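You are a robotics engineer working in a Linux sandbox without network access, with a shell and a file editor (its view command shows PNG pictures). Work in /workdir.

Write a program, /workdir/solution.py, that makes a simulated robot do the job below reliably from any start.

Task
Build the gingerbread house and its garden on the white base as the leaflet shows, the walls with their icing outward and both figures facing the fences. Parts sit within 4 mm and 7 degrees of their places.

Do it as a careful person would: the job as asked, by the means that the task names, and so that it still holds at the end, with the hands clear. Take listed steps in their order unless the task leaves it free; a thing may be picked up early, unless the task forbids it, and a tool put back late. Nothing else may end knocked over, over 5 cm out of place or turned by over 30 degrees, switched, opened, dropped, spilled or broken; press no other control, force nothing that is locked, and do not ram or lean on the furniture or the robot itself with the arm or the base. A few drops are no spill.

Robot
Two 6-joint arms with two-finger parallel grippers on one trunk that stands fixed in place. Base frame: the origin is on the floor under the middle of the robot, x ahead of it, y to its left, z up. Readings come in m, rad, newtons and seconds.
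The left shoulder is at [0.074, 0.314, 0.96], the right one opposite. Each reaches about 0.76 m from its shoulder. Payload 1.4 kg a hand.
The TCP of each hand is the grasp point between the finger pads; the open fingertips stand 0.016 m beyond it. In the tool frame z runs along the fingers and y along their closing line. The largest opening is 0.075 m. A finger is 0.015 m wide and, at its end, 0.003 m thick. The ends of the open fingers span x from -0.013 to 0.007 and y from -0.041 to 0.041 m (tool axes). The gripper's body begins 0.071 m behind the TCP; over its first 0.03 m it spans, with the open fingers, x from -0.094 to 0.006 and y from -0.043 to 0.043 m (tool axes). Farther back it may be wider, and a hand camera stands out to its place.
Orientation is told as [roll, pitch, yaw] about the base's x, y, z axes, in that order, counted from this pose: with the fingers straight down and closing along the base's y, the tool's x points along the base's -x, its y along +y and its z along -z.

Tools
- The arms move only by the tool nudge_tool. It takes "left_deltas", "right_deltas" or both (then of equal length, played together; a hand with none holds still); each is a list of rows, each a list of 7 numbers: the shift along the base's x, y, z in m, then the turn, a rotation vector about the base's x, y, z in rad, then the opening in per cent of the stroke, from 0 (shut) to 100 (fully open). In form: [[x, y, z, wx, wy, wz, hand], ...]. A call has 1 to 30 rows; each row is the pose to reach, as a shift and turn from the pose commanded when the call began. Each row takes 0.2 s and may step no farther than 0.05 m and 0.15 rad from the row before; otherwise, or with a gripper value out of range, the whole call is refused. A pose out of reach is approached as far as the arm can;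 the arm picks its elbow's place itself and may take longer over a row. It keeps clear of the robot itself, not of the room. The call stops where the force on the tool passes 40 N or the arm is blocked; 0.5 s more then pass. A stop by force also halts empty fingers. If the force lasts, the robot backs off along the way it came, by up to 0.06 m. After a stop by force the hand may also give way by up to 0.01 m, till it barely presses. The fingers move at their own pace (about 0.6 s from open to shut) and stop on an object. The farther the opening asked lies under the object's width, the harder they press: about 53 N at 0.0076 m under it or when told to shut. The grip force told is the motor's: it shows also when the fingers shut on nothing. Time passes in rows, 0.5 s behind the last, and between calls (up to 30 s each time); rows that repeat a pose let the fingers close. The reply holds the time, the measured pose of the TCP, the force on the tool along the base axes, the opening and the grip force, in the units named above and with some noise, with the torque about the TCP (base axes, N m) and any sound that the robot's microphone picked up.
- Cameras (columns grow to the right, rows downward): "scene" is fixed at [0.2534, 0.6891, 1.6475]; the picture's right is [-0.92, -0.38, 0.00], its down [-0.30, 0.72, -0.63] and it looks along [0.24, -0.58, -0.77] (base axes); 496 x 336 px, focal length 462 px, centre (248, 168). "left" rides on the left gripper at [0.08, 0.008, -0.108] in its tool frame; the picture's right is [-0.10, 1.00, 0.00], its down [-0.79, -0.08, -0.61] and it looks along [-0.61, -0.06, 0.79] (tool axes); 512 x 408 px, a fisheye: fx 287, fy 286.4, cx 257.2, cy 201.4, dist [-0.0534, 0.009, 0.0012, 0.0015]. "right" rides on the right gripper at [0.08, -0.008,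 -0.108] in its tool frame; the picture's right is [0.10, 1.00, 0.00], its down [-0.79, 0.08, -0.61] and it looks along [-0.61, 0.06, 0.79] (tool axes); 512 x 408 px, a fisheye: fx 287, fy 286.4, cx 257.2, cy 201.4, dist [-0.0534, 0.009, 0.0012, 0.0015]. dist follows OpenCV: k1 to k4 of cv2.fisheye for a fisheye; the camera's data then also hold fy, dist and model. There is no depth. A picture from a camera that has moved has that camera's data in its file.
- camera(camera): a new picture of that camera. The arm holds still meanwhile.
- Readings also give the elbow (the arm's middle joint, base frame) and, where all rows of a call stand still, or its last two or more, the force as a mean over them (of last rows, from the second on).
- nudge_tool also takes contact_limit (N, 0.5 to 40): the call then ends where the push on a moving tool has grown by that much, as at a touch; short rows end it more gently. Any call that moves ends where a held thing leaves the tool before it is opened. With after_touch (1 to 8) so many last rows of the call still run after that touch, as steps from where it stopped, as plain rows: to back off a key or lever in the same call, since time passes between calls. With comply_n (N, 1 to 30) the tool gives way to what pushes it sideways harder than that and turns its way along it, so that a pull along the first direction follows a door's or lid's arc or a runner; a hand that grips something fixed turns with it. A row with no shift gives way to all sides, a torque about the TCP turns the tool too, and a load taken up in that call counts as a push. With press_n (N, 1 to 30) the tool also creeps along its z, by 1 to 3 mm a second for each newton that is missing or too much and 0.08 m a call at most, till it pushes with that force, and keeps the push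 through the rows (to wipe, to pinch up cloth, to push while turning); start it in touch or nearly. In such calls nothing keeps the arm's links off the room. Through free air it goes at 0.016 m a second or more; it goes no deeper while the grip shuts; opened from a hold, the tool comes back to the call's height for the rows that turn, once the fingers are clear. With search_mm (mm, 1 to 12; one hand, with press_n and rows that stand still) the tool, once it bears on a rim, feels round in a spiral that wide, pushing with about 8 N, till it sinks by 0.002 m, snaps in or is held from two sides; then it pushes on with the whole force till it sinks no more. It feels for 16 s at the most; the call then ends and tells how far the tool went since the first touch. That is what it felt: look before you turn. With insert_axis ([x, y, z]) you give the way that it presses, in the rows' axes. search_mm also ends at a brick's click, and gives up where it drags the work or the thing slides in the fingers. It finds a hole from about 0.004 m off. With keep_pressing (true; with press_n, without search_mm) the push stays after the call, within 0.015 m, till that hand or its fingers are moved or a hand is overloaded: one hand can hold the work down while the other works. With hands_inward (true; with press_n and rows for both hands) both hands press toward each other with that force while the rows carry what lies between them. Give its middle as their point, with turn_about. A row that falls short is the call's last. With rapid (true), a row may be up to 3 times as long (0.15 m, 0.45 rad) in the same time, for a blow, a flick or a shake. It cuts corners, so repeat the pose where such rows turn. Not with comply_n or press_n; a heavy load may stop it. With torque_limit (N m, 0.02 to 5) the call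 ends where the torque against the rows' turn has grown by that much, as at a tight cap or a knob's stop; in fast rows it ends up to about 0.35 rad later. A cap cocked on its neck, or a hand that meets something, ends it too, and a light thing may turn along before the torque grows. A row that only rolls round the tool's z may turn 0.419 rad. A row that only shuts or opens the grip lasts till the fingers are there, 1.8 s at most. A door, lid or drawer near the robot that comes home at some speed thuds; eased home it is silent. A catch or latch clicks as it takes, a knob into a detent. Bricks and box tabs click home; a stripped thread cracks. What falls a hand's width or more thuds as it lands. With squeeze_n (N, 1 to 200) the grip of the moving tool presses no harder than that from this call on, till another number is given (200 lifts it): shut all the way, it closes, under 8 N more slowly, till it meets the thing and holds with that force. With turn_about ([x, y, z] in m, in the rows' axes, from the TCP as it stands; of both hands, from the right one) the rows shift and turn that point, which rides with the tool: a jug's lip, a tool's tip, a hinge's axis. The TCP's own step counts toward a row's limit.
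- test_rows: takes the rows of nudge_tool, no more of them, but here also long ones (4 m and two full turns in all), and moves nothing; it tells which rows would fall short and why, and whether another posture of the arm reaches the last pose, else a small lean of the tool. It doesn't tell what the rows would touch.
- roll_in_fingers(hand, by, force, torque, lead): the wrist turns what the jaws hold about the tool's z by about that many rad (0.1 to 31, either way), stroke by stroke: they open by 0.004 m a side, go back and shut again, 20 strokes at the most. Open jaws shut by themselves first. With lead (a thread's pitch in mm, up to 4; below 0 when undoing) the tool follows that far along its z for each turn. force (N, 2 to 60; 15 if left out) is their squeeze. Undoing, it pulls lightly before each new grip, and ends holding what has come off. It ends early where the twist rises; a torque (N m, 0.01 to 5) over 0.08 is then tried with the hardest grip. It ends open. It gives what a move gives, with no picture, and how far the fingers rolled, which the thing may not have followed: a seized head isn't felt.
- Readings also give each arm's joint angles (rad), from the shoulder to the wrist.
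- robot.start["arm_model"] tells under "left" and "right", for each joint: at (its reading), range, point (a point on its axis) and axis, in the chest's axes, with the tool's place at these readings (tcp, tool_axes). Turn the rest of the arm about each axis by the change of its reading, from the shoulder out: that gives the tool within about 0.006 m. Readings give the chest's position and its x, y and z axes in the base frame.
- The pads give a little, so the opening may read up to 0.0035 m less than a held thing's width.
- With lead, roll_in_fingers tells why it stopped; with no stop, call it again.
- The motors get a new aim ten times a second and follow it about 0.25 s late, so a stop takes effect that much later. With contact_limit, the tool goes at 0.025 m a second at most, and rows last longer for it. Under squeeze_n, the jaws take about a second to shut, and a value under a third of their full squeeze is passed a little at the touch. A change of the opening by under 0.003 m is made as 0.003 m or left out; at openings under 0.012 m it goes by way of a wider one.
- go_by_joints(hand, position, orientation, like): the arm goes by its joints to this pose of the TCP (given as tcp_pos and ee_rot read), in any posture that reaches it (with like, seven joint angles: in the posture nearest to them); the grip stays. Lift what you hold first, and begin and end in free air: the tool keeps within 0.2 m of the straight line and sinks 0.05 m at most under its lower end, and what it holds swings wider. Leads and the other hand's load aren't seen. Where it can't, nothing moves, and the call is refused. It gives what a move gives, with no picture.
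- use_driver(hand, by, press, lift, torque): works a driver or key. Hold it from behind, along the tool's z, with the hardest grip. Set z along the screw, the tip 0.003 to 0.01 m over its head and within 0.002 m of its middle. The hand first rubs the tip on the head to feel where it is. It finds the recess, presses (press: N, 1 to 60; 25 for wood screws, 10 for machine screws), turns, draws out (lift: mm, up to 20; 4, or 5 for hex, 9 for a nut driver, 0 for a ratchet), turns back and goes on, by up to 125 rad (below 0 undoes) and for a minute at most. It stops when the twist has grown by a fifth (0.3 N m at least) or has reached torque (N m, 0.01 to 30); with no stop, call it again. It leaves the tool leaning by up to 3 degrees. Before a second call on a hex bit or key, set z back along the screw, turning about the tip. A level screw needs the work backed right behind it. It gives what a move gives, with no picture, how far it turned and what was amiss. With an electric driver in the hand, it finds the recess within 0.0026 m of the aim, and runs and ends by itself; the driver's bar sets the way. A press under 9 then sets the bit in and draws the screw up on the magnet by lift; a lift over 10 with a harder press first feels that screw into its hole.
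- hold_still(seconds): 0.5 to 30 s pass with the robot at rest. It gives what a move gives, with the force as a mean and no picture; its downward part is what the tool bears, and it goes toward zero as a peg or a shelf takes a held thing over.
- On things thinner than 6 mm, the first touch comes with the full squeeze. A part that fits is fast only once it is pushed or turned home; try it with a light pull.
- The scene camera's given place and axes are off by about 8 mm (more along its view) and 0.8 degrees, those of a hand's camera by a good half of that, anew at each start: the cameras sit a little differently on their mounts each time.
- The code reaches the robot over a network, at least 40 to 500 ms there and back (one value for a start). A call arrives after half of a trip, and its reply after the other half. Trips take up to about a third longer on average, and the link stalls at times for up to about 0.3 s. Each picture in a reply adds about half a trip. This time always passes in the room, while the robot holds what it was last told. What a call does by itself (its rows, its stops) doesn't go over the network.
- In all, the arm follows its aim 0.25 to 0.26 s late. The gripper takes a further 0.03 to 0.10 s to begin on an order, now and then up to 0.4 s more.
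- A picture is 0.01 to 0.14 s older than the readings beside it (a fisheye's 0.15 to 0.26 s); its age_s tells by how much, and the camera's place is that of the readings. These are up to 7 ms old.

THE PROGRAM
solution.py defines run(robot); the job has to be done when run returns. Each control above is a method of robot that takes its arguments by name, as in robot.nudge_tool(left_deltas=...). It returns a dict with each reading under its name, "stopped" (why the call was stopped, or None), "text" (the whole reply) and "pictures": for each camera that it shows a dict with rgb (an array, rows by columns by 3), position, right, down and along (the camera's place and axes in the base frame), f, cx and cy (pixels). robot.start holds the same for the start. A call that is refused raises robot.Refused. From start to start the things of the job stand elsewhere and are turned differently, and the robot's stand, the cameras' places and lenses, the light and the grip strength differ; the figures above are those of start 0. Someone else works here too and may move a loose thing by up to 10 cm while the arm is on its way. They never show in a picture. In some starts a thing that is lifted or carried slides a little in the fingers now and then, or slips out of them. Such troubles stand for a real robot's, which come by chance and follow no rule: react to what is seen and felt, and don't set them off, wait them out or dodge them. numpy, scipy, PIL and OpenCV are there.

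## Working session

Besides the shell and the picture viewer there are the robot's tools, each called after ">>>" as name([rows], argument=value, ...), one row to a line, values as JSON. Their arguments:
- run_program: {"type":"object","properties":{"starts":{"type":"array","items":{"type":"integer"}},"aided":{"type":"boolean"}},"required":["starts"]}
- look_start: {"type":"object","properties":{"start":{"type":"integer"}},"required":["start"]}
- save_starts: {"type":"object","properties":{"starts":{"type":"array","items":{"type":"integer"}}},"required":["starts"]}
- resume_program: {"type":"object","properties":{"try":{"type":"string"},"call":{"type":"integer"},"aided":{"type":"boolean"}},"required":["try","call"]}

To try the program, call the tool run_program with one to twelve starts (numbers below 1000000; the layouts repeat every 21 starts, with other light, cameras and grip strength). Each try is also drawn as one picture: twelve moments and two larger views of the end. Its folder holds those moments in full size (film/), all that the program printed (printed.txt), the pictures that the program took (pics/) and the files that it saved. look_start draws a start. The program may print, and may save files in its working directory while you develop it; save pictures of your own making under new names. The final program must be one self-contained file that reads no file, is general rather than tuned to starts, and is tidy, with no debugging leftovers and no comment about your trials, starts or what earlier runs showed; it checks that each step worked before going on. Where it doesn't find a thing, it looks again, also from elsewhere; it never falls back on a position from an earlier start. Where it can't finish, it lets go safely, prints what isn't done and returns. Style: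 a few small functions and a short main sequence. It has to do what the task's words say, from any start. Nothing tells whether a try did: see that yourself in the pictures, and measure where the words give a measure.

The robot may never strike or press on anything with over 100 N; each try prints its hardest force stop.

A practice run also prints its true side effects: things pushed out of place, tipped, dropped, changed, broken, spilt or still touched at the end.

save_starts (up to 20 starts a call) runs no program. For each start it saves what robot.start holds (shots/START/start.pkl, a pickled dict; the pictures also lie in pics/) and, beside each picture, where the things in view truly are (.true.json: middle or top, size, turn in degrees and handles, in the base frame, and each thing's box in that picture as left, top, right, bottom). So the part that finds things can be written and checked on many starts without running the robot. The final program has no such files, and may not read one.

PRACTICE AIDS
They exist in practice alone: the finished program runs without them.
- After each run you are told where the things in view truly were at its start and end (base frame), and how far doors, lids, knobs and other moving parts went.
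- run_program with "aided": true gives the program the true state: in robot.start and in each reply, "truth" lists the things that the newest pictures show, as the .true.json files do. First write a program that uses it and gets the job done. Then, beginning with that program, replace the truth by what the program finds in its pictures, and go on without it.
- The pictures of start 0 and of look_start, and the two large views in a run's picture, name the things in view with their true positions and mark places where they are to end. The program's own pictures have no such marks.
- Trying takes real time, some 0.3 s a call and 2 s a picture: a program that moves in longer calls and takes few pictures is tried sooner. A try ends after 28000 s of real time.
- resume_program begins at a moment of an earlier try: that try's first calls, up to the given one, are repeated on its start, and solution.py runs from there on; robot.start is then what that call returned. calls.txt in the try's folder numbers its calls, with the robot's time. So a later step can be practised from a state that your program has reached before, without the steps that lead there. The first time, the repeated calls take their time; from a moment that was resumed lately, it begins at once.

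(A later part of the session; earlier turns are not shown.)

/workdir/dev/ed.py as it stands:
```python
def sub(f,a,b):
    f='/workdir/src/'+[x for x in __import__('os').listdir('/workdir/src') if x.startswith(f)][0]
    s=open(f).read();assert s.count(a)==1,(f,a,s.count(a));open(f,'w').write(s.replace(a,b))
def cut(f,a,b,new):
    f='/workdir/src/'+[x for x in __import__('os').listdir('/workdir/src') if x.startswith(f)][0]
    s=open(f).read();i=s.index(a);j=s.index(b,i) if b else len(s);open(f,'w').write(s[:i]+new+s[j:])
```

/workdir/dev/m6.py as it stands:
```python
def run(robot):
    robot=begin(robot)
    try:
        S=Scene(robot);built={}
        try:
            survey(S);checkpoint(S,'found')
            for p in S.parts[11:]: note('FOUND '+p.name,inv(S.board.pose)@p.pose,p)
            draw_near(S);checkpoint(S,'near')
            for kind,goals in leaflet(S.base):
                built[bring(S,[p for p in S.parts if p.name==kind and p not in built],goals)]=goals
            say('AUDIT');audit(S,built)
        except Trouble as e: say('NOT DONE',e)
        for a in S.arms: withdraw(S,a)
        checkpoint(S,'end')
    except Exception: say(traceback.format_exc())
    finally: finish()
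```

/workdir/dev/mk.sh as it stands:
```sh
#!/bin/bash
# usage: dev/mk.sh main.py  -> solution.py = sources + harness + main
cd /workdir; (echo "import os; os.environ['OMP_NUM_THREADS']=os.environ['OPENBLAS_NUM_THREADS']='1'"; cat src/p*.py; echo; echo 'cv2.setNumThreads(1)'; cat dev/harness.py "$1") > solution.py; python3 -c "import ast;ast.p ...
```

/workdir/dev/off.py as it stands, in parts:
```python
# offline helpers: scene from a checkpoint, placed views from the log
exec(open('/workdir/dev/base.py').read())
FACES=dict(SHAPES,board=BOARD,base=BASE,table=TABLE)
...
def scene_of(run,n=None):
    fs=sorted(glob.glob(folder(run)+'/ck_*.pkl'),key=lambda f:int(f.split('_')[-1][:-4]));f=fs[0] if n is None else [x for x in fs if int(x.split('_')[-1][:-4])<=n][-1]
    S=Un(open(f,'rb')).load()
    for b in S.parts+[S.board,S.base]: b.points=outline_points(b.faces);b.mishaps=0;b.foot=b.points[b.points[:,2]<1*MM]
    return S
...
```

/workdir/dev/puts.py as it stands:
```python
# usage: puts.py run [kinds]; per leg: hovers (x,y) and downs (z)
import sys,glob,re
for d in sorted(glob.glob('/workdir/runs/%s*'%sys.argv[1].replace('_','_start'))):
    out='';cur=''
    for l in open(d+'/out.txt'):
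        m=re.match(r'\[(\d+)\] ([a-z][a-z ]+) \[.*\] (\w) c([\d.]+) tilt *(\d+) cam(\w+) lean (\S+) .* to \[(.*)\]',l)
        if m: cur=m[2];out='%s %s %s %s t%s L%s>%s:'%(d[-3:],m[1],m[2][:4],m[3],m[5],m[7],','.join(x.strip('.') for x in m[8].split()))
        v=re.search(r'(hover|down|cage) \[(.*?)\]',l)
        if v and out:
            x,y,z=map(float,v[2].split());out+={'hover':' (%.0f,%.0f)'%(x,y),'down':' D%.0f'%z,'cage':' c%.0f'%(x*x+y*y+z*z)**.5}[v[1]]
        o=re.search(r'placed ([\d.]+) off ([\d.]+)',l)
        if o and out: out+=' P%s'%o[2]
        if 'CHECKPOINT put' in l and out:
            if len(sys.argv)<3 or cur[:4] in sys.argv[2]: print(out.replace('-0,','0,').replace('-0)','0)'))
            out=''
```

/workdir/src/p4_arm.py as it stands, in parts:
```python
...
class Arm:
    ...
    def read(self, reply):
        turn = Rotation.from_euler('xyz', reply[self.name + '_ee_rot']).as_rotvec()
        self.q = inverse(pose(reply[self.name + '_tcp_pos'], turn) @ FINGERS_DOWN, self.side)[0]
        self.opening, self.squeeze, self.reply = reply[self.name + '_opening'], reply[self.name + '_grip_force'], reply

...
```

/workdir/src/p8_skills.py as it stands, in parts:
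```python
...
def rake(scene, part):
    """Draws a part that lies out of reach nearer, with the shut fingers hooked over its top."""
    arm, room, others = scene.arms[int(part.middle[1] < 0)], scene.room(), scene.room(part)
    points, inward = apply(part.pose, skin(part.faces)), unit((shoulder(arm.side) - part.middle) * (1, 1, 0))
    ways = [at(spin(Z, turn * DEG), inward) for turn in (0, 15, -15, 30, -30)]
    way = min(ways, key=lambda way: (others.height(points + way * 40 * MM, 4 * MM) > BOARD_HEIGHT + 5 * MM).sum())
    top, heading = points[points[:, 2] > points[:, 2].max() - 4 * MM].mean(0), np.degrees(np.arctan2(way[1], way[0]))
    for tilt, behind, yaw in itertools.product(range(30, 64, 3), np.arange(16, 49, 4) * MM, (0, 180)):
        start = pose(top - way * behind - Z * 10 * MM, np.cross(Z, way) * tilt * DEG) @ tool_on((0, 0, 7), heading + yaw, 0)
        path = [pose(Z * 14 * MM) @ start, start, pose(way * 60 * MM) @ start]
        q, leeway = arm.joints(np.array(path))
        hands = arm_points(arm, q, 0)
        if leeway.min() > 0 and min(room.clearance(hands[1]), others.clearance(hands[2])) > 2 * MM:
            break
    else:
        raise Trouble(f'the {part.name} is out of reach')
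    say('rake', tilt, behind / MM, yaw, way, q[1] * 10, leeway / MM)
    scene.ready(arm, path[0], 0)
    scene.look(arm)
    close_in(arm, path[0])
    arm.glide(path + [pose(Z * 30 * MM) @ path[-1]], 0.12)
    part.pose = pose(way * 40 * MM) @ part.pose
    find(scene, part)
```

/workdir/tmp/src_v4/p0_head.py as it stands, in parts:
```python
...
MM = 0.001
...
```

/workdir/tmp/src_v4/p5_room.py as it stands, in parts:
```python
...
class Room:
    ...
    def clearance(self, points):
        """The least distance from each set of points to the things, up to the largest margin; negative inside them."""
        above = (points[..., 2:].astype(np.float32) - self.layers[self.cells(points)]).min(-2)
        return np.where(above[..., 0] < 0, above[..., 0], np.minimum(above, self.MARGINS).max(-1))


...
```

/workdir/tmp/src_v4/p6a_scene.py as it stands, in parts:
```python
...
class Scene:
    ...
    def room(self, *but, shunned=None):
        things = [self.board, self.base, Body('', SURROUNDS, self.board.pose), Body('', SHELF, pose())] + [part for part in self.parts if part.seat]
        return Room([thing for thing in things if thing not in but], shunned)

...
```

```bash
cd /workdir; cat > tmp/e2.py <<'EOF'
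import sys; sys.path.insert(0,'/workdir/dev')
from ed import *
sub('p8',"if leeway.min() > 0 and min(room.clearance(hands[1]), others.clearance(hands[2])) > 2 * MM:","if leeway.min() > -1 * MM and room.clearance(hands[1]) > -1.5 * MM and others.clearance(hands[2]) > 2 * MM:")
sub('p8',"itertools.product(range(30, 64, 3), np.arange(16, 49, 4) * MM, (0, 180))","itertools.product(range(30, 66, 2), np.arange(20, 49, 2) * MM, (0, 180))")
EOF
python3 tmp/e2.py; cat > tmp/r2.py <<'EOF'
exec(open('/workdir/dev/off.py').read())
S=scene_of('039_226',396)
part=[p for p in S.parts[11:13] if p.seat.support is S.board][0]
def say(*a): print(*a); raise SystemExit
t=time.time()
rake(S,part)
EOF
python3 tmp/r2.py; dev/mk.sh dev/m6.py
```

```text
rake 52 22.0 180 [-1.  -0.1  0. ] [ 0.2 14.8  5.8  1.9 15.3 15. ] [ 4.5  3.6 63.3]
```

>>> run_program(starts=[231,243,244,246,247,240,236,233,241,249,232,250], aided=true)

```text
start 231: the program ran to its end; ended at 2175 s after 804 calls; force stops 0; side effects: none; picture: runs/040_start231/film.png
truly, at the start (base frame, m): gingerbread gable middle [0.685, 0.295, 0.807], turned -90.0 degrees; gingerbread wall middle [0.575, 0.295, 0.784], turned -90.0 degrees; gingerbread roof panel middle [0.555, -0.172, 0.764], turned 96.0 degrees; gingerbread figure middle [0.46, 0.337, 0.787], turned -90.0 degrees; wafer fence middle [0.43, 0.105, 0.772], turned -90.0 degrees; gingerbread gable middle [0.63, 0.295, 0.807], turned -90.0 degrees; gingerbread wall middle [0.52, 0.295, 0.784], turned -90.0 degrees; gingerbread roof panel middle [0.72, -0.196, 0.764], turned -44.0 degrees; gingerbread figure middle [0.46, 0.253, 0.787], turned -90.0 degrees; wafer fence middle [0.43, -0.005, 0.772], turned -90.0 degrees; chocolate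 chimney middle [0.469, 0.076, 0.772], turned 18.0 degrees; forked tree half middle [0.43, -0.115, 0.792], turned -90.0 degrees; pointed tree half middle [0.43, -0.218, 0.799], turned -90.0 degrees; peppermint stick middle [0.5, -0.235, 0.787], turned -90.0 degrees; pastry board middle [0.57, 0.05, 0.754], turned -90.0 degrees; grooved house base middle [0.61, 0.05, 0.763], turned -90.0 degrees
truly, at the end (base frame, m): gingerbread gable middle [0.552, 0.05, 0.815], turned -88.0 degrees; gingerbread wall middle [0.6, 0.096, 0.792], turned -178.0 degrees; gingerbread roof panel middle [0.598, 0.089, 0.854], turned -88.0 degrees; gingerbread figure middle [0.563, 0.162, 0.795], turned -88.0 degrees; wafer fence middle [0.478, -0.005, 0.78], turned -88.0 degrees; gingerbread gable middle [0.651, 0.053, 0.815], turned 92.0 degrees; gingerbread wall middle [0.603, 0.007, 0.792], turned 2.0 degrees; gingerbread roof panel middle [0.603, 0.014, 0.854], turned -88.0 degrees; gingerbread figure middle [0.525, -0.065, 0.795], turned -88.0 degrees; wafer fence middle [0.475, 0.1, 0.78], turned -88.0 degrees; chocolate chimney middle [0.602, 0.051, 0.888], turned -88.0 degrees; forked tree half middle [0.61, -0.063, 0.8], turned -88.0 degrees; pointed tree half middle [0.61, -0.062, 0.807], turned -178.0 degrees; peppermint stick middle [0.477, 0.168, 0.795], turned -89.0 degrees

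start 243: the program ran to its end; ended at 1654 s after 544 calls; force stops 0; side effects: none; picture: runs/040_start243/film.png
truly, at the start (base frame, m): gingerbread gable middle [0.635, 0.195, 0.807], turned -90.0 degrees; gingerbread wall middle [0.525, 0.195, 0.784], turned -90.0 degrees; gingerbread roof panel middle [0.537, -0.298, 0.764], turned 0.0 degrees; gingerbread figure middle [0.41, 0.237, 0.787], turned -90.0 degrees; wafer fence middle [0.38, 0.005, 0.772], turned -90.0 degrees; gingerbread gable middle [0.58, 0.195, 0.807], turned -90.0 degrees; gingerbread wall middle [0.47, 0.195, 0.784], turned -90.0 degrees; gingerbread roof panel middle [0.695, -0.353, 0.764], turned -94.0 degrees; gingerbread figure middle [0.41, 0.153, 0.787], turned -90.0 degrees; wafer fence middle [0.38, -0.105, 0.772], turned -90.0 degrees; chocolate chimney middle [0.734, -0.185, 0.753], turned -97.0 degrees; forked tree half middle [0.38, -0.215, 0.792], turned -90.0 degrees; pointed tree half middle [0.38, -0.318, 0.799], turned -90.0 degrees; peppermint stick middle [0.45, -0.335, 0.787], turned -90.0 degrees
truly, at the end (base frame, m): gingerbread gable middle [0.465, 0.015, 0.777], turned -92.0 degrees; gingerbread wall middle [0.525, 0.195, 0.784], turned -90.0 degrees; gingerbread roof panel middle [0.537, -0.298, 0.764], turned 0.0 degrees; gingerbread figure middle [0.41, 0.237, 0.787], turned -90.0 degrees; wafer fence middle [0.38, 0.005, 0.772], turned -90.0 degrees; gingerbread gable middle [0.601, -0.051, 0.815], turned 89.0 degrees; gingerbread wall middle [0.47, 0.195, 0.784], turned -90.0 degrees; gingerbread roof panel middle [0.695, -0.353, 0.764], turned -94.0 degrees; gingerbread figure middle [0.41, 0.153, 0.787], turned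 -90.0 degrees; wafer fence middle [0.38, -0.105, 0.772], turned -90.0 degrees; chocolate chimney middle [0.734, -0.185, 0.753], turned -97.0 degrees; forked tree half middle [0.38, -0.215, 0.792], turned -90.0 degrees; pointed tree half middle [0.38, -0.318, 0.799], turned -90.0 degrees; peppermint stick middle [0.45, -0.335, 0.787], turned -90.0 degrees

start 244: the program ran to its end; ended at 1812 s after 625 calls; force stops 0; side effects: none; picture: runs/040_start244/film.png
truly, at the start (base frame, m): gingerbread gable middle [0.685, 0.295, 0.807], turned -90.0 degrees; gingerbread wall middle [0.575, 0.295, 0.784], turned -90.0 degrees; gingerbread roof panel middle [0.587, -0.198, 0.764], turned 0.0 degrees; gingerbread figure middle [0.46, 0.337, 0.787], turned -90.0 degrees; wafer fence middle [0.43, 0.105, 0.772], turned -90.0 degrees; gingerbread gable middle [0.63, 0.295, 0.807], turned -90.0 degrees; gingerbread wall middle [0.52, 0.295, 0.784], turned -90.0 degrees; gingerbread roof panel middle [0.732, -0.195, 0.764], turned 61.0 degrees; gingerbread figure middle [0.46, 0.253, 0.787], turned -90.0 degrees; wafer fence middle [0.43, -0.005, 0.772], turned -90.0 degrees; chocolate chimney middle [0.498, -0.158, 0.772], turned -90.0 degrees; forked tree half middle [0.43, -0.115, 0.792], turned -90.0 degrees; pointed tree half middle [0.43, -0.218, 0.799], turned -90.0 degrees; peppermint stick middle [0.5, -0.235, 0.787], turned -90.0 degrees; pastry board middle [0.57, 0.05, 0.754], turned -90.0 degrees; grooved house base middle [0.61, 0.05, 0.763], turned -90.0 degrees
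truly, at the end (base frame, m): gingerbread gable middle [0.553, 0.05, 0.815], turned -89.0 degrees; gingerbread roof panel middle [0.601, 0.088, 0.854], turned 91.0 degrees; gingerbread figure middle [0.566, 0.162, 0.795], turned -89.0 degrees; wafer fence middle [0.479, -0.003, 0.78], turned -89.0 degrees; gingerbread gable middle [0.652, 0.052, 0.815], turned 91.0 degrees; gingerbread wall middle [0.604, 0.007, 0.792], turned 1.0 degrees; gingerbread roof panel middle [0.601, 0.013, 0.854], turned 91.0 degrees; gingerbread figure middle [0.525, -0.064, 0.795], turned -89.0 degrees; wafer fence middle [0.477, 0.102, 0.78], turned -89.0 degrees; chocolate chimney middle [0.604, 0.051, 0.888], turned -89.0 degrees; forked tree half middle [0.61, -0.063, 0.8], turned -89.0 degrees; pointed tree half middle [0.61, -0.063, 0.807], turned -179.0 degrees; peppermint stick middle [0.48, 0.169, 0.795], turned -90.0 degrees

start 246: the program ran to its end; ended at 1294 s after 376 calls; force stops 0; side effects: none; picture: runs/040_start246/film.png
truly, at the start (base frame, m): gingerbread gable middle [0.585, 0.345, 0.807], turned -90.0 degrees; gingerbread wall middle [0.475, 0.345, 0.784], turned -90.0 degrees; gingerbread roof panel middle [0.487, -0.148, 0.764], turned 0.0 degrees; gingerbread figure middle [0.36, 0.387, 0.787], turned -90.0 degrees; wafer fence middle [0.33, 0.155, 0.772], turned -90.0 degrees; gingerbread gable middle [0.53, 0.345, 0.807], turned -90.0 degrees; gingerbread wall middle [0.42, 0.345, 0.784], turned -90.0 degrees; gingerbread roof panel middle [0.597, -0.148, 0.764], turned 0.0 degrees; gingerbread figure middle [0.36, 0.303, 0.787], turned -90.0 degrees; wafer fence middle [0.33, 0.045, 0.772], turned -90.0 degrees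; chocolate chimney middle [0.685, -0.091, 0.753], turned -63.0 degrees; forked tree half middle [0.33, -0.065, 0.792], turned -90.0 degrees; pointed tree half middle [0.33, -0.168, 0.799], turned -90.0 degrees; peppermint stick middle [0.4, -0.185, 0.787], turned -90.0 degrees; pastry board middle [0.47, 0.1, 0.754], turned -90.0 degrees; grooved house base middle [0.51, 0.1, 0.763], turned -90.0 degrees
truly, at the end (base frame, m): gingerbread gable middle [0.492, 0.1, 0.815], turned -90.0 degrees; gingerbread wall middle [0.557, 0.056, 0.805], turned -168.0 degrees; gingerbread roof panel middle [0.487, -0.148, 0.764], turned 0.0 degrees; gingerbread figure middle [0.36, 0.387, 0.787], turned -90.0 degrees; wafer fence middle [0.33, 0.155, 0.772], turned -90.0 degrees; gingerbread gable middle [0.598, 0.1, 0.815], turned 90.0 degrees; gingerbread wall middle [0.42, 0.345, 0.784], turned -90.0 degrees; gingerbread roof panel middle [0.579, -0.124, 0.764], turned 0.0 degrees; gingerbread figure middle [0.36, 0.303, 0.787], turned -90.0 degrees; wafer fence middle [0.33, 0.045, 0.772], turned -90.0 degrees; chocolate chimney middle [0.685, -0.091, 0.753], turned -63.0 degrees; forked tree half middle [0.33, -0.065, 0.792], turned -90.0 degrees; pointed tree half middle [0.33, -0.168, 0.799], turned -90.0 degrees; peppermint stick middle [0.4, -0.185, 0.787], turned -90.0 degrees

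start 247: the program ran to its end; ended at 2259 s after 779 calls; force stops 1, the hardest at 40 N; side effects: none; picture: runs/040_start247/film.png
truly, at the start (base frame, m): gingerbread gable middle [0.685, 0.245, 0.807], turned -90.0 degrees; gingerbread wall middle [0.575, 0.245, 0.784], turned -90.0 degrees; gingerbread roof panel middle [0.587, -0.248, 0.764], turned 0.0 degrees; gingerbread figure middle [0.46, 0.287, 0.787], turned -90.0 degrees; wafer fence middle [0.43, 0.055, 0.772], turned -90.0 degrees; gingerbread gable middle [0.63, 0.245, 0.807], turned -90.0 degrees; gingerbread wall middle [0.52, 0.245, 0.784], turned -90.0 degrees; gingerbread roof panel middle [0.757, -0.237, 0.763], turned -9.0 degrees; gingerbread figure middle [0.46, 0.203, 0.787], turned -90.0 degrees; wafer fence middle [0.43, -0.055, 0.772], turned -90.0 degrees; chocolate chimney middle [0.483, -0.199, 0.772], turned 79.0 degrees; forked tree half middle [0.43, -0.165, 0.792], turned -90.0 degrees; pointed tree half middle [0.43, -0.268, 0.799], turned -90.0 degrees; peppermint stick middle [0.5, -0.285, 0.787], turned -90.0 degrees
truly, at the end (base frame, m): gingerbread gable middle [0.504, 0.022, 0.777], turned -81.0 degrees; gingerbread wall middle [0.601, 0.047, 0.792], turned -178.0 degrees; gingerbread roof panel middle [0.584, 0.077, 0.821], turned 44.0 degrees; gingerbread figure middle [0.46, 0.287, 0.787], turned -90.0 degrees; wafer fence middle [0.43, 0.055, 0.772], turned -90.0 degrees; gingerbread gable middle [0.659, 0.005, 0.815], turned 92.0 degrees; gingerbread wall middle [0.604, -0.039, 0.792], turned 2.0 degrees; gingerbread roof panel middle [0.674, -0.091, 0.786], turned -99.0 degrees; gingerbread figure middle [0.46, 0.203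, 0.787], turned -90.0 degrees; wafer fence middle [0.43, -0.055, 0.772], turned -90.0 degrees; chocolate chimney middle [0.521, 0.212, 0.777], turned -32.0 degrees; forked tree half middle [0.595, -0.18, 0.767], turned 3.0 degrees; pointed tree half middle [0.43, -0.268, 0.799], turned -90.0 degrees; peppermint stick middle [0.5, -0.285, 0.787], turned -90.0 degrees

start 240: the program ran to its end; ended at 1713 s after 694 calls; force stops 0; side effects: none; picture: runs/040_start240/film.png
truly, at the start (base frame, m): gingerbread gable middle [0.685, 0.145, 0.807], turned -90.0 degrees; gingerbread wall middle [0.575, 0.145, 0.784], turned -90.0 degrees; gingerbread roof panel middle [0.587, -0.348, 0.764], turned 0.0 degrees; gingerbread figure middle [0.46, 0.187, 0.787], turned -90.0 degrees; wafer fence middle [0.43, -0.045, 0.772], turned -90.0 degrees; gingerbread gable middle [0.63, 0.145, 0.807], turned -90.0 degrees; gingerbread wall middle [0.52, 0.145, 0.784], turned -90.0 degrees; gingerbread roof panel middle [0.703, -0.354, 0.764], turned 151.0 degrees; gingerbread figure middle [0.46, 0.103, 0.787], turned -90.0 degrees; wafer fence middle [0.43, -0.155, 0.772], turned -90.0 degrees; chocolate chimney middle [0.518, -0.346, 0.772], turned -15.0 degrees; forked tree half middle [0.43, -0.265, 0.792], turned -90.0 degrees; pointed tree half middle [0.43, -0.368, 0.799], turned -90.0 degrees; peppermint stick middle [0.5, -0.385, 0.787], turned -90.0 degrees; pastry board middle [0.57, -0.1, 0.754], turned -90.0 degrees; grooved house base middle [0.61, -0.1, 0.763], turned -90.0 degrees
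truly, at the end (base frame, m): gingerbread gable middle [0.553, -0.1, 0.815], turned -91.0 degrees; gingerbread roof panel middle [0.603, -0.063, 0.854], turned -91.0 degrees; gingerbread figure middle [0.57, 0.013, 0.795], turned -91.0 degrees; wafer fence middle [0.479, -0.046, 0.78], turned -91.0 degrees; gingerbread gable middle [0.652, -0.102, 0.815], turned 89.0 degrees; gingerbread wall middle [0.602, -0.145, 0.792], turned -1.0 degrees; gingerbread roof panel middle [0.6, -0.138, 0.854], turned 89.0 degrees; gingerbread figure middle [0.52, -0.212, 0.795], turned -91.0 degrees; wafer fence middle [0.477, -0.149, 0.78], turned 89.0 degrees; chocolate chimney middle [0.606, -0.101, 0.888], turned 89.0 degrees; forked tree half middle [0.606, -0.214, 0.8], turned 89.0 degrees; pointed tree half middle [0.606, -0.214, 0.807], turned -1.0 degrees; peppermint stick middle [0.485, 0.022, 0.795], turned -92.0 degrees

start 236: the program ran to its end; ended at 529 s after 189 calls; force stops 0; side effects: ginger wall1 broken; picture: runs/040_start236/film.png
truly, at the start (base frame, m): gingerbread gable middle [0.685, 0.245, 0.807], turned -90.0 degrees; gingerbread wall middle [0.575, 0.245, 0.784], turned -90.0 degrees; gingerbread roof panel middle [0.587, -0.248, 0.764], turned 0.0 degrees; gingerbread figure middle [0.46, 0.287, 0.787], turned -90.0 degrees; wafer fence middle [0.43, 0.055, 0.772], turned -90.0 degrees; gingerbread gable middle [0.63, 0.245, 0.807], turned -90.0 degrees; gingerbread wall middle [0.52, 0.245, 0.784], turned -90.0 degrees; gingerbread roof panel middle [0.708, -0.263, 0.764], turned 36.0 degrees; gingerbread figure middle [0.46, 0.203, 0.787], turned -90.0 degrees; wafer fence middle [0.43, -0.055, 0.772], turned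 -90.0 degrees; chocolate chimney middle [0.467, -0.232, 0.772], turned 101.0 degrees; forked tree half middle [0.43, -0.165, 0.792], turned -90.0 degrees; pointed tree half middle [0.43, -0.268, 0.799], turned -90.0 degrees; peppermint stick middle [0.5, -0.285, 0.787], turned -90.0 degrees
truly, at the end (base frame, m): gingerbread gable middle [0.552, -0.003, 0.815], turned -91.0 degrees; gingerbread wall middle [0.575, 0.245, 0.784], turned -90.0 degrees; gingerbread roof panel middle [0.587, -0.248, 0.764], turned 0.0 degrees; gingerbread figure middle [0.46, 0.287, 0.787], turned -90.0 degrees; wafer fence middle [0.43, 0.055, 0.772], turned -90.0 degrees; gingerbread gable middle [0.648, -0.006, 0.815], turned 89.0 degrees; gingerbread wall middle [0.618, -0.108, 0.777], turned -80.0 degrees; gingerbread roof panel middle [0.708, -0.263, 0.764], turned 36.0 degrees; gingerbread figure middle [0.46, 0.203, 0.787], turned -90.0 degrees; wafer fence middle [0.43, -0.055, 0.772], turned -90.0 degrees; chocolate chimney middle [0.467, -0.232, 0.772], turned 101.0 degrees; forked tree half middle [0.43, -0.165, 0.792], turned -90.0 degrees; pointed tree half middle [0.43, -0.268, 0.799], turned -90.0 degrees; peppermint stick middle [0.5, -0.285, 0.787], turned -90.0 degrees

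start 233: the program ran to its end; ended at 2152 s after 857 calls; force stops 0; side effects: none; picture: runs/040_start233/film.png
truly, at the start (base frame, m): gingerbread gable middle [0.535, 0.145, 0.807], turned -90.0 degrees; gingerbread wall middle [0.425, 0.145, 0.784], turned -90.0 degrees; gingerbread roof panel middle [0.437, -0.348, 0.764], turned 0.0 degrees; gingerbread figure middle [0.31, 0.187, 0.787], turned -90.0 degrees; wafer fence middle [0.28, -0.045, 0.772], turned -90.0 degrees; gingerbread gable middle [0.48, 0.145, 0.807], turned -90.0 degrees; gingerbread wall middle [0.37, 0.145, 0.784], turned -90.0 degrees; gingerbread roof panel middle [0.566, -0.368, 0.764], turned 151.0 degrees; gingerbread figure middle [0.31, 0.103, 0.787], turned -90.0 degrees; wafer fence middle [0.28, -0.155, 0.772], turned -90.0 degrees; chocolate chimney middle [0.635, -0.233, 0.755], turned 18.0 degrees; forked tree half middle [0.28, -0.265, 0.792], turned -90.0 degrees; pointed tree half middle [0.28, -0.368, 0.799], turned -90.0 degrees; peppermint stick middle [0.35, -0.385, 0.787], turned -90.0 degrees; grooved house base middle [0.46, -0.1, 0.763], turned -90.0 degrees; pastry board middle [0.42, -0.1, 0.754], turned -90.0 degrees
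truly, at the end (base frame, m): gingerbread gable middle [0.545, -0.101, 0.815], turned 90.0 degrees; gingerbread wall middle [0.495, -0.056, 0.792], turned 180.0 degrees; gingerbread roof panel middle [0.496, -0.138, 0.854], turned -90.0 degrees; gingerbread figure middle [0.46, 0.012, 0.795], turned -90.0 degrees; wafer fence middle [0.37, -0.049, 0.78], turned -90.0 degrees; gingerbread gable middle [0.443, -0.1, 0.815], turned -90.0 degrees; gingerbread wall middle [0.495, -0.144, 0.792], turned 0.0 degrees; gingerbread roof panel middle [0.497, -0.063, 0.854], turned -90.0 degrees; gingerbread figure middle [0.415, -0.214, 0.795], turned -90.0 degrees; wafer fence middle [0.37, -0.152, 0.78], turned -90.0 degrees; chocolate chimney middle [0.498, -0.1, 0.888], turned -90.0 degrees; forked tree half middle [0.5, -0.214, 0.8], turned -90.0 degrees; pointed tree half middle [0.5, -0.214, 0.807], turned 0.0 degrees; peppermint stick middle [0.375, 0.02, 0.795], turned -89.0 degrees

start 241: the program ran to its end; ended at 3112 s after 1181 calls; force stops 0; side effects: none; picture: runs/040_start241/film.png
truly, at the start (base frame, m): gingerbread gable middle [0.635, 0.195, 0.807], turned -90.0 degrees; gingerbread wall middle [0.525, 0.195, 0.784], turned -90.0 degrees; gingerbread roof panel middle [0.514, -0.258, 0.764], turned 90.0 degrees; gingerbread figure middle [0.41, 0.237, 0.787], turned -90.0 degrees; wafer fence middle [0.38, 0.005, 0.772], turned -90.0 degrees; gingerbread gable middle [0.58, 0.195, 0.807], turned -90.0 degrees; gingerbread wall middle [0.47, 0.195, 0.784], turned -90.0 degrees; gingerbread roof panel middle [0.647, -0.298, 0.764], turned 0.0 degrees; gingerbread figure middle [0.41, 0.153, 0.787], turned -90.0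 degrees; wafer fence middle [0.38, -0.105, 0.772], turned -90.0 degrees; chocolate chimney middle [0.418, -0.092, 0.772], turned -94.0 degrees; forked tree half middle [0.38, -0.215, 0.792], turned -90.0 degrees; pointed tree half middle [0.38, -0.318, 0.799], turned -90.0 degrees; peppermint stick middle [0.45, -0.335, 0.787], turned -90.0 degrees
truly, at the end (base frame, m): gingerbread gable middle [0.503, -0.047, 0.815], turned -91.0 degrees; gingerbread wall middle [0.551, -0.093, 0.792], turned -1.0 degrees; gingerbread roof panel middle [0.553, -0.011, 0.854], turned 89.0 degrees; gingerbread figure middle [0.52, 0.064, 0.795], turned -91.0 degrees; wafer fence middle [0.428, 0.006, 0.78], turned -91.0 degrees; gingerbread gable middle [0.602, -0.049, 0.815], turned 89.0 degrees; gingerbread wall middle [0.553, -0.004, 0.792], turned 179.0 degrees; gingerbread roof panel middle [0.553, -0.086, 0.854], turned -91.0 degrees; gingerbread figure middle [0.469, -0.161, 0.795], turned -91.0 degrees; wafer fence middle [0.426, -0.097, 0.78], turned 89.0 degrees; chocolate chimney middle [0.551, -0.048, 0.888], turned 89.0 degrees; forked tree half middle [0.555, -0.163, 0.8], turned 89.0 degrees; pointed tree half middle [0.555, -0.163, 0.807], turned -1.0 degrees; peppermint stick middle [0.435, 0.074, 0.795], turned -93.0 degrees

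start 249: the program ran to its end; ended at 1408 s after 559 calls; force stops 0; side effects: none; picture: runs/040_start249/film.png
truly, at the start (base frame, m): gingerbread gable middle [0.585, 0.195, 0.807], turned -90.0 degrees; gingerbread wall middle [0.475, 0.195, 0.784], turned -90.0 degrees; gingerbread roof panel middle [0.487, -0.298, 0.764], turned 0.0 degrees; gingerbread figure middle [0.36, 0.237, 0.787], turned -90.0 degrees; wafer fence middle [0.33, 0.005, 0.772], turned -90.0 degrees; gingerbread gable middle [0.53, 0.195, 0.807], turned -90.0 degrees; gingerbread wall middle [0.42, 0.195, 0.784], turned -90.0 degrees; gingerbread roof panel middle [0.597, -0.298, 0.764], turned 0.0 degrees; gingerbread figure middle [0.36, 0.153, 0.787], turned -90.0 degrees; wafer fence middle [0.33, -0.105, 0.772], turned -90.0 degrees; chocolate chimney middle [0.363, -0.094, 0.772], turned 90.0 degrees; forked tree half middle [0.33, -0.215, 0.792], turned -90.0 degrees; pointed tree half middle [0.33, -0.318, 0.799], turned -90.0 degrees; peppermint stick middle [0.4, -0.335, 0.787], turned -90.0 degrees; pastry board middle [0.47, -0.05, 0.754], turned -90.0 degrees; grooved house base middle [0.51, -0.05, 0.763], turned -90.0 degrees
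truly, at the end (base frame, m): gingerbread gable middle [0.495, -0.05, 0.815], turned -90.0 degrees; gingerbread wall middle [0.545, -0.006, 0.792], turned 180.0 degrees; gingerbread roof panel middle [0.544, -0.012, 0.854], turned -90.0 degrees; gingerbread figure middle [0.51, 0.062, 0.795], turned -90.0 degrees; wafer fence middle [0.42, 0.002, 0.78], turned -90.0 degrees; gingerbread gable middle [0.594, -0.05, 0.815], turned 90.0 degrees; gingerbread wall middle [0.545, -0.094, 0.792], turned 0.0 degrees; gingerbread roof panel middle [0.546, -0.088, 0.854], turned -90.0 degrees; gingerbread figure middle [0.465, -0.164, 0.795], turned -90.0 degrees; wafer fence middle [0.42, -0.103, 0.78], turned -90.0 degrees; chocolate chimney middle [0.547, -0.05, 0.888], turned 90.0 degrees; forked tree half middle [0.55, -0.164, 0.8], turned -90.0 degrees; pointed tree half middle [0.55, -0.164, 0.807], turned 0.0 degrees; peppermint stick middle [0.425, 0.07, 0.795], turned -89.0 degrees
truly, parts that move: linen top drawer slides from 0 (shut) to 230 (open) mm: -0 at the start, -0 to -0 on the way, -0 at the end

start 232: the program ran to its end; ended at 1637 s after 595 calls; force stops 0; side effects: none; picture: runs/040_start232/film.png
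truly, at the start (base frame, m): gingerbread gable middle [0.585, 0.145, 0.807], turned -90.0 degrees; gingerbread wall middle [0.475, 0.145, 0.784], turned -90.0 degrees; gingerbread roof panel middle [0.487, -0.348, 0.764], turned 0.0 degrees; gingerbread figure middle [0.36, 0.187, 0.787], turned -90.0 degrees; wafer fence middle [0.33, -0.045, 0.772], turned -90.0 degrees; gingerbread gable middle [0.53, 0.145, 0.807], turned -90.0 degrees; gingerbread wall middle [0.42, 0.145, 0.784], turned -90.0 degrees; gingerbread roof panel middle [0.621, -0.34, 0.764], turned 116.0 degrees; gingerbread figure middle [0.36, 0.103, 0.787], turned -90.0 degrees; wafer fence middle [0.33, -0.155, 0.772], turned -90.0 degrees; chocolate chimney middle [0.295, -0.412, 0.772], turned -88.0 degrees; forked tree half middle [0.33, -0.265, 0.792], turned -90.0 degrees; pointed tree half middle [0.33, -0.368, 0.799], turned -90.0 degrees; peppermint stick middle [0.4, -0.385, 0.787], turned -90.0 degrees; pastry board middle [0.47, -0.1, 0.754], turned -90.0 degrees; grooved house base middle [0.51, -0.1, 0.763], turned -90.0 degrees
truly, at the end (base frame, m): gingerbread gable middle [0.495, -0.101, 0.815], turned -90.0 degrees; gingerbread roof panel middle [0.546, -0.138, 0.854], turned -90.0 degrees; gingerbread figure middle [0.51, 0.012, 0.795], turned -90.0 degrees; wafer fence middle [0.42, -0.048, 0.78], turned -90.0 degrees; gingerbread gable middle [0.595, -0.101, 0.815], turned 90.0 degrees; gingerbread wall middle [0.545, -0.145, 0.792], turned 0.0 degrees; gingerbread roof panel middle [0.544, -0.063, 0.854], turned 90.0 degrees; gingerbread figure middle [0.465, -0.214, 0.795], turned -90.0 degrees; wafer fence middle [0.42, -0.152, 0.78], turned -91.0 degrees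; chocolate chimney middle [0.547, -0.1, 0.888], turned -90.0 degrees; forked tree half middle [0.55, -0.215, 0.8], turned -90.0 degrees; pointed tree half middle [0.55, -0.214, 0.807], turned 0.0 degrees; peppermint stick middle [0.425, 0.02, 0.795], turned -90.0 degrees

start 250: the program ran to its end; ended at 1571 s after 614 calls; force stops 0; side effects: none; picture: runs/040_start250/film.png
truly, at the start (base frame, m): gingerbread gable middle [0.585, 0.145, 0.807], turned -90.0 degrees; gingerbread wall middle [0.475, 0.145, 0.784], turned -90.0 degrees; gingerbread roof panel middle [0.487, -0.348, 0.764], turned 0.0 degrees; gingerbread figure middle [0.36, 0.187, 0.787], turned -90.0 degrees; wafer fence middle [0.33, -0.045, 0.772], turned -90.0 degrees; gingerbread gable middle [0.53, 0.145, 0.807], turned -90.0 degrees; gingerbread wall middle [0.42, 0.145, 0.784], turned -90.0 degrees; gingerbread roof panel middle [0.597, -0.348, 0.764], turned 0.0 degrees; gingerbread figure middle [0.36, 0.103, 0.787], turned -90.0 degrees; wafer fence middle [0.33, -0.155, 0.772], turned -90.0 degrees; chocolate chimney middle [0.369, -0.425, 0.772], turned -156.0 degrees; forked tree half middle [0.33, -0.265, 0.792], turned -90.0 degrees; pointed tree half middle [0.33, -0.368, 0.799], turned -90.0 degrees; peppermint stick middle [0.4, -0.385, 0.787], turned -90.0 degrees; pastry board middle [0.47, -0.1, 0.754], turned -90.0 degrees; grooved house base middle [0.51, -0.1, 0.763], turned -90.0 degrees
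truly, at the end (base frame, m): gingerbread gable middle [0.494, -0.1, 0.815], turned -90.0 degrees; gingerbread wall middle [0.545, -0.056, 0.792], turned 180.0 degrees; gingerbread roof panel middle [0.543, -0.062, 0.854], turned -90.0 degrees; gingerbread figure middle [0.51, 0.012, 0.795], turned -90.0 degrees; wafer fence middle [0.42, -0.048, 0.78], turned -91.0 degrees; gingerbread gable middle [0.595, -0.1, 0.815], turned 90.0 degrees; gingerbread wall middle [0.545, -0.145, 0.792], turned 0.0 degrees; gingerbread roof panel middle [0.546, -0.137, 0.854], turned 90.0 degrees; gingerbread figure middle [0.465, -0.215, 0.795], turned -90.0 degrees; wafer fence middle [0.42, -0.152, 0.78], turned -90.0 degrees; chocolate chimney middle [0.545, -0.099, 0.888], turned -90.0 degrees; forked tree half middle [0.55, -0.214, 0.8], turned -89.0 degrees; pointed tree half middle [0.55, -0.214, 0.807], turned 0.0 degrees; peppermint stick middle [0.425, 0.02, 0.795], turned -85.0 degrees
```

```bash
cd /workdir; python3 dev/sum.py 040 | cut -c1-150
```

```text
== 040_start231 layout 0 legs 20 hovers 44  end real 3601 cpu 380 clock 2175
    gable [159] hovers 5
    gable [172] pinch 38.0 > 7.4 mm 7.9 N 1.2 s 
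    gable [230] hovers 6
    chimney [464] placed 0.64 off 0.92 [-1.4 -3.4 -0.2] [-0.3 -0.4 -0.4] | est-true [-3.6 9.5 -0.2] yaw 0.5 tilt 0/0
    chimney [469] placed 0.82 off 1.04 [-3.1 -2.9 -0.5] [-0.4 -0. -0.4] | est-true [-3.3 9.8 -0.5] yaw 0.6 tilt 0/0
    pointed tree [572] hovers 4
    figure [629] hovers 5
    audit [763] placed 0.65 off 1.12 [ 4.5 -0.4 0.6] [ 0.2 -0.2 -0.3] | est-true [-3.6 10.7 0.6] yaw 0.3 tilt 0/0
    audit [770] placed 0.66 off 0.97 [ 4. -0.4 0.4] [-0.4 -0.3 -0.7] | est-true [-3.8 10.9 0.4] yaw 0.0 tilt 1/0
== 040_start232 layout 1 legs 16 hovers 28  end real 2964 cpu 352 clock 1637
    wall [205] hovers 4
    chimney [355] placed 0.86 off 0.82 [ 2.9 -0.6 1.5] [-0.4 -0. -0.7] | est-true [-0.6 -1.8 1.5] yaw -2.7 tilt 0/0
    stick [522] hovers 4
    audit [588] placed 0.29 off 0.28 [0.4 0.4 0.6] [0.1 1.2 0.1] | est-true [1.8 3.4 0.4] yaw -1.7 tilt 1/0
== 040_start233 layout 2 legs 23 hovers 63  end real 3818 cpu 485 clock 2152
    gable [146] hovers 6
    chimney [336] placed 0.78 off 0.97 [ 1.9 0.5 -3.4] [-0.2 -0.2 0. ] | est-true [17.1 13.3 0.6] yaw -5.3 tilt 90/90
    chimney [344] placed 0.81 off 0.77 [ 1.5 0.1 -2.7] [-0.5 -0.2 -1.2] | est-true [17.1 12.5 0.2] yaw -5.2 tilt 90/90
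    chimney [375] placed 0.83 off 0.83 [-3.2 -0.2 0.9] [ 0.8 -0. 0.4] | est-true [ 4.7 13.8 0.9] yaw 3.2 tilt 1/0
    fence [599] MISHAP the fence does not go into its place
    fence [599] hovers 10
    fence [681] MISHAP the fence does not go into its place
    fence [681] hovers 10
    fence [776] MISHAP the fence does not go into its place
    fence [776] hovers 10
== 040_start236 layout 5 legs 5 hovers 3  end real 1111 cpu 106 clock 529
    gable [137] pinch 40.3 > 7.7 mm 8.6 N 1.0 s 
    wall [175] MISHAP the wall has shifted in the fingers
    wall [176] MISHAP the wall is lost
    wall [188] NOT DONE the wall is out of reach
== 040_start240 layout 9 legs 19 hovers 33  end real 3232 cpu 332 clock 1712
    wall [299] hovers 6
== 040_start241 layout 10 legs 26 hovers 83  end real 4771 cpu 527 clock 3112
    gable [183] MISHAP the gable does not go into its place
    gable [183] hovers 10
    gable [295] hovers 7
    roof [430] placed 0.89 off 0.90 [-2.9 2.2 -0.8] [-0. 0.2 -0.2] | est-true [ 4.9 -9.4 -0.8] yaw 0.2 tilt 0/0
    roof [437] placed 0.86 off 1.14 [-4.3 1.8 -0.5] [ 0.5 0.3 -0.2] | est-true [ 5.3 -8.8 -0.5] yaw 0.5 tilt 1/0
    roof [521] placed 0.83 off 1.38 [-5.4 -1.2 -0.3] [-0.1 0.1 0.1] | est-true [ 4.8 -8.9 0.2] yaw -0.2 tilt 40/40
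    roof [527] placed 0.88 off 1.59 [-6.1 -1.1 -1.5] [-0.5 -0.1 0.2] | est-true [ 5.6 -8.8 -0.8] yaw -0.1 tilt 41/40
    roof [527] hovers 6
    roof [595] MISHAP the roof does not go into its place
    roof [595] hovers 10
    roof [623] placed 0.91 off 2.13 [-8.5 0.3 -1.1] [ 0.2 0.1 -0. ] | est-true [ 5.5 -9.3 -1. ] yaw -0.5 tilt 40/40
    roof [629] placed 0.87 off 2.38 [-9.5 0.5 -0.7] [-0.1 0.1 0. ] | est-true [ 4.8 -9.1 -0.5] yaw -0.5 tilt 40/40
    roof [629] hovers 4
    roof [671] placed 0.92 off 0.80 [-3.1 0.2 -1. ] [-0.1 -0.2 -0.2] | est-true [ 6. -9. -0.9] yaw -0.7 tilt 40/40
    roof [679] placed 0.87 off 0.99 [-3.8 0.5 -0.8] [-0.1 -0.4 -0.3] | est-true [ 5.7 -9.5 -0.6] yaw -0.9 tilt 40/40
    roof [679] hovers 5
    roof [720] hovers 5
    chimney [763] hovers 4
    forked tree [844] hovers 9
    audit [1024] placed 0.85 off 1.11 [ 4.4 0.3 -0.8] [-0.1 -0. 0.1] | est-true [ 5.9 -8.9 -1.1] yaw -0.4 tilt 40/40
    audit [1029] placed 0.80 off 0.98 [ 3.9 0.1 -0.6] [-0.1 0.2 -0.2] | est-true [ 6.3 -9.3 -0.8] yaw -0.6 tilt 40/40
    roof [1058] placed 0.84 off 1.04 [ 4.1 -0.6 -0.2] [-0.2 -0.1 -0. ] | est-true [ 5.9 -9. -0.1] yaw -0.5 tilt 40/40
    roof [1064] placed 0.82 off 1.05 [ 4.2 -0.2 -0.1] [-0.6 0.2 -0.2] | est-true [ 5.8 -8.5 -0.4] yaw -0.8 tilt 41/40
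    roof [1103] placed 0.10 off 0.15 [0.5 0.1 0.4] [ 0.1 -0.2 0.6] | est-true [ 52.2 122.8 99.4] yaw -5.8 tilt 0/90
    roof [1109] placed 0.16 off 2.52 [ 7. 7.2 -2.2] [-0.5 -0.2 0.3] | est-true [ 45.8 114.8 96.8] yaw -6.1 tilt 1/90
    chimney [1139] placed 0.87 off 0.81 [ 1.3 -0.9 -3.2] [-0.3 -4.5 -0.2] | est-true [ 4.7 -10.2 -0.8] yaw 1.2 tilt 90/90
    chimney [1145] placed 0.90 off 1.13 [-0.2 0.4 -4.2] [-0.4 -3.5 -0.1] | est-true [ 3.5 -9.2 0.5] yaw 2.3 tilt 90/90
== 040_start243 layout 12 legs 6 hovers 42  end real 3529 cpu 383 clock 1654
    gable [115] hovers 4
    gable [259] MISHAP the gable does not go into its place
    gable [259] hovers 10
    gable [362] MISHAP the gable does not go into its place
    gable [362] hovers 10
    gable [460] MISHAP the gable does not go into its place
    gable [460] hovers 10
    gable [520] placed 0.14 off 0.95 [-0.2 -2.7 -3. ] [ 1.2 -0.1 -0.3] | est-true [ 1.6 -22.2 -13. ] yaw 1.1 tilt 1/13
    gable [526] placed 0.11 off 2.08 [1.9 7.6 7. ] [8.8 3.5 1.4] | est-true [ 8.7 -20.1 -3.7] yaw 2.9 tilt 10/13
    gable [526] MISHAP the gable is lost
    gable [543] hovers 6
    gable [543] NOT DONE no arm can bring the gable to its place
== 040_start244 layout 13 legs 16 hovers 29  end real 3114 cpu 281 clock 1812
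    gable [133] hovers 4
    roof [276] rake 46 22.0 180 [-1. -0.2 0. ] [ 0.9 14.8 5. 4. 15.6 15.2] [ 0.8 0.5 60.4]
    roof [316] placed 0.78 off 0.85 [ 3.4 -0.1 -0.8] [ 0.2 -0.1 0. ] | est-true [ 4.8 -0.2 -0.8] yaw 2.9 tilt 40/40
    roof [322] placed 0.86 off 0.94 [ 3.6 -0.6 -1.1] [ 0.2 -0.2 0.2] | est-true [ 5. 0. -0.7] yaw 3.0 tilt 40/40
    audit [619] placed 0.29 off 0.26 [0.5 0.2 0.6] [-0.2 0.8 0.4] | est-true [ 5.2 -6.4 0.3] yaw 3.1 tilt 1/0
== 040_start246 layout 15 legs 3 hovers 8  end real 2201 cpu 283 clock 1294
    wall [242] placed 0.14 off 0.52 [ 0.1 1.7 -2.6] [-0.3 1.6 -0.1] | est-true [-12. -0.4 -15.6] yaw 24.3 tilt 2/90
    wall [248] placed 0.10 off 0.88 [-0.3 -1.8 0.9] [-0. 5.8 -0.1] | est-true [ -8.5 1.9 -12.3] yaw 24.3 tilt 6/90
    wall [248] MISHAP the wall is lost
    wall [374] hovers 5
    wall [374] NOT DONE the wall is out of reach
== 040_start247 layout 16 legs 14 hovers 49  end real 3964 cpu 337 clock 2259
    gable [126] placed 0.56 off 0.95 [-0.3 -0.5 -1.4] [ 0. -3.6 0.1] | est-true [-5.1 6.6 -1.5] yaw 2.6 tilt 4/4
    gable [132] placed 0.61 off 0.87 [ 0.7 0.9 -0.7] [ 0.3 -4.3 0.2] | est-true [-5.1 6.8 -0.9] yaw 2.6 tilt 4/4
    gable [145] pinch 41.8 > 7.3 mm 0.6 N 2.8 s 
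    gable [147] MISHAP the gable is lost
    wall [303] hovers 6
    roof [341] placed 0.90 off 1.36 [-2.1 -5. -1.1] [ 0.1 -0.2 0.2] | est-true [-2.7 0.9 -1.1] yaw 2.6 tilt 0/0
    roof [347] placed 0.91 off 1.40 [ 0.4 -5.6 -1.5] [-0.3 -0.1 0.3] | est-true [-2.3 0.3 -1.5] yaw 2.7 tilt 0/0
    roof [376] rake 52 22.0 0 [-1. -0.1 0. ] [ 1.8 15. 5.3 2.1 16.7 -15.3] [ 2.8 1.9 61.3]
    chimney [499] placed 0.84 off 1.93 [-6. -4.6 -0.4] [ 0.1 -0.5 -0.6] | est-true [-1. 0.2 -0.4] yaw 1.9 tilt 0/0
    chimney [504] placed 0.70 off 1.86 [-5.6 -5. -0.9] [ 0.2 0.3 -0.1] | est-true [-0.1 -0.9 -0.9] yaw 2.3 tilt 0/0
    chimney [504] hovers 5
    forked tree [664] MISHAP the forked tree does not go into its place
    forked tree [664] hovers 10
    forked tree [700] hovers 5
    forked tree [773] STOPPED stopped in row 4 (right hand): the force on the tool passed its limit at 40 N (the readings are from after the stop)
    forked tree [773] MISHAP the right arm was stopped: stopped in row 4 (right hand): the force on the tool passed its limit at 40 N (the reading
    forked tree [773] hovers 7
    forked tree [773] NOT DONE no arm can bring the forked tree to its place
== 040_start249 layout 18 legs 17 hovers 27  end real 2549 cpu 298 clock 1408
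    wall [151] MISHAP the wall is lost
== 040_start250 layout 19 legs 16 hovers 34  end real 2945 cpu 342 clock 1571
    gable [154] hovers 4
    chimney [376] hovers 5
    stick [542] hovers 4
    audit [608] placed 0.15 off 0.21 [-0.1 -0.1 0.8] [0.2 0.2 0. ] | est-true [-13.5 -21.4 0.5] yaw -1.8 tilt 0/0
```

```bash
cd /workdir; python3 dev/puts.py 040_243 | cut -c1-330;  python3 dev/puts.py 040_246 | cut -c1-330; python3 dev/puts.py 040_236 | cut -c1-330; python3 dev/puts.py 040_247 | cut -c1-330
```

```text
243 71 gabl l t29 L-12/6>-14,0: c2 (2,0) (1,-2) (1,-2) D9 (0,-1) D7 P0.14
243 115 gabl r t59 L0/0>84,0: c1 (0,5) (-1,1) D1 P0.23
243 145 gabl l t50 L-15/0>-14,0: c4 c12 c2 c9 (1,-3) (0,2) (0,2) (0,1) D19 (0,2) D18 (1,2) D16 (0,3) D16 (0,2) D14 (0,-2) D14 (0,2) D13
243 259 gabl l t50 L0/0>-14,0: (0,4) (0,0) D13 (0,2) (-1,2) D12 (0,2) D12 (0,1) D12 (0,4) D12 (0,3) (0,-1) D11 (0,2) D11
243 362 gabl l t50 L0/0>-14,0: (0,2) D12 (0,2) (0,2) (-1,0) D11 (1,2) D12 (0,1) D11 (-1,3) D11 (0,2) D11 (0,4) D10 (0,4) D10
243 460 gabl l t50 L0/0>-14,0: (0,1) D9 (0,3) (0,0) D10 (4,3) (2,3) D18 (0,1) D8 P0.95 P2.08
246 116 gabl l t29 L0/9>84,0: c1 (-1,0) D3 P0.15
246 151 gabl l t9 L-9/0>-14,0: c4 c2 c5 c1 (1,1) (1,1) D2 P0.36
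246 184 wall l t29 L0/0>35,-44: c2 c3 c2 c1 (-4,-4) (2,5) (0,5) (-1,4) (0,3) D4 P0.52 P0.88
236 62 gabl l t29 L-15/12>-14,0: c1 (0,0) D8 P0.22
236 95 gabl r t70 L0/12>84,0: c2 (0,1) D6 P0.12
236 125 gabl l t39 L-24/-6>-14,0: c7 c2 (1,0) D9 P0.56
236 159 wall l t50 L0/6>35,-44: c3 c2
236 175 wall l t50 L0/0>-44,-80:
247 77 gabl l t20 L-18/21>84,0: c6 c3 c2 (-1,-4) (-1,-1) D10 (0,0) D8 P0.95 P0.87
247 132 gabl l t59 L12/12>84,0: c4 c3 c5 c5
247 156 gabl l t39 L-21/-3>-14,0: c2 c1 (1,2) (1,1) D6 P0.32
247 189 wall l t39 L0/18>35,-44: c4 c2 (0,0) D9 P0.15
247 223 wall l t39 L-9/-3>35,44: c5 c2 (1,3) (2,-1) (0,2) D7 (-1,0) D9 (5,3) (0,-1) D8 P0.16
247 303 roof r t8 L0/0>-60,-96: c8 c6 c5 c1 (-2,-2) (-1,-2) (-1,-2) P1.36 P1.40
247 347 roof l t31 L0/0>35,30: c4 c2 (-1,2) (0,4) P0.31
247 394 roof r t48 L0/0>-76,-72: c4 c7 c5 c4 (1,0) P0.29
247 418 roof r t23 L0/0>35,-30: c5 c4 c4 c3 (-1,1) (-1,2) (0,3) P0.41
247 453 chim r t3 L0/0>-92,-128: c7 c4 c2 (0,-2) (-1,-3) (-2,-3) (0,-3) (-1,-2) P1.93 P1.86
247 504 chim l t48 L0/0>35,0: c4 c2 c5 c3 (1,1) P0.37
247 530 fork r t50 L0/-9>40,-114: c4 c3 c1 (4,1) (0,0) D17 (-1,1) D19 (1,0) D16 (-2,0) D16 (-2,2) D17 (0,-2) D16 (-1,0) D17 (-1,-1) D17 (2,-1) D16
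247 664 fork r t63 L0/0>-90,-52: (-4,4) (-5,0) (0,1) D6 (-3,2) (1,0) D6 P0.21
247 700 fork r t39 L0/-9>40,-114: c1 (4,-9) (0,-2) D22 (-4,1) (-2,-2) (-2,-1) D23 (1,-3) D23 (-5,-2)
```

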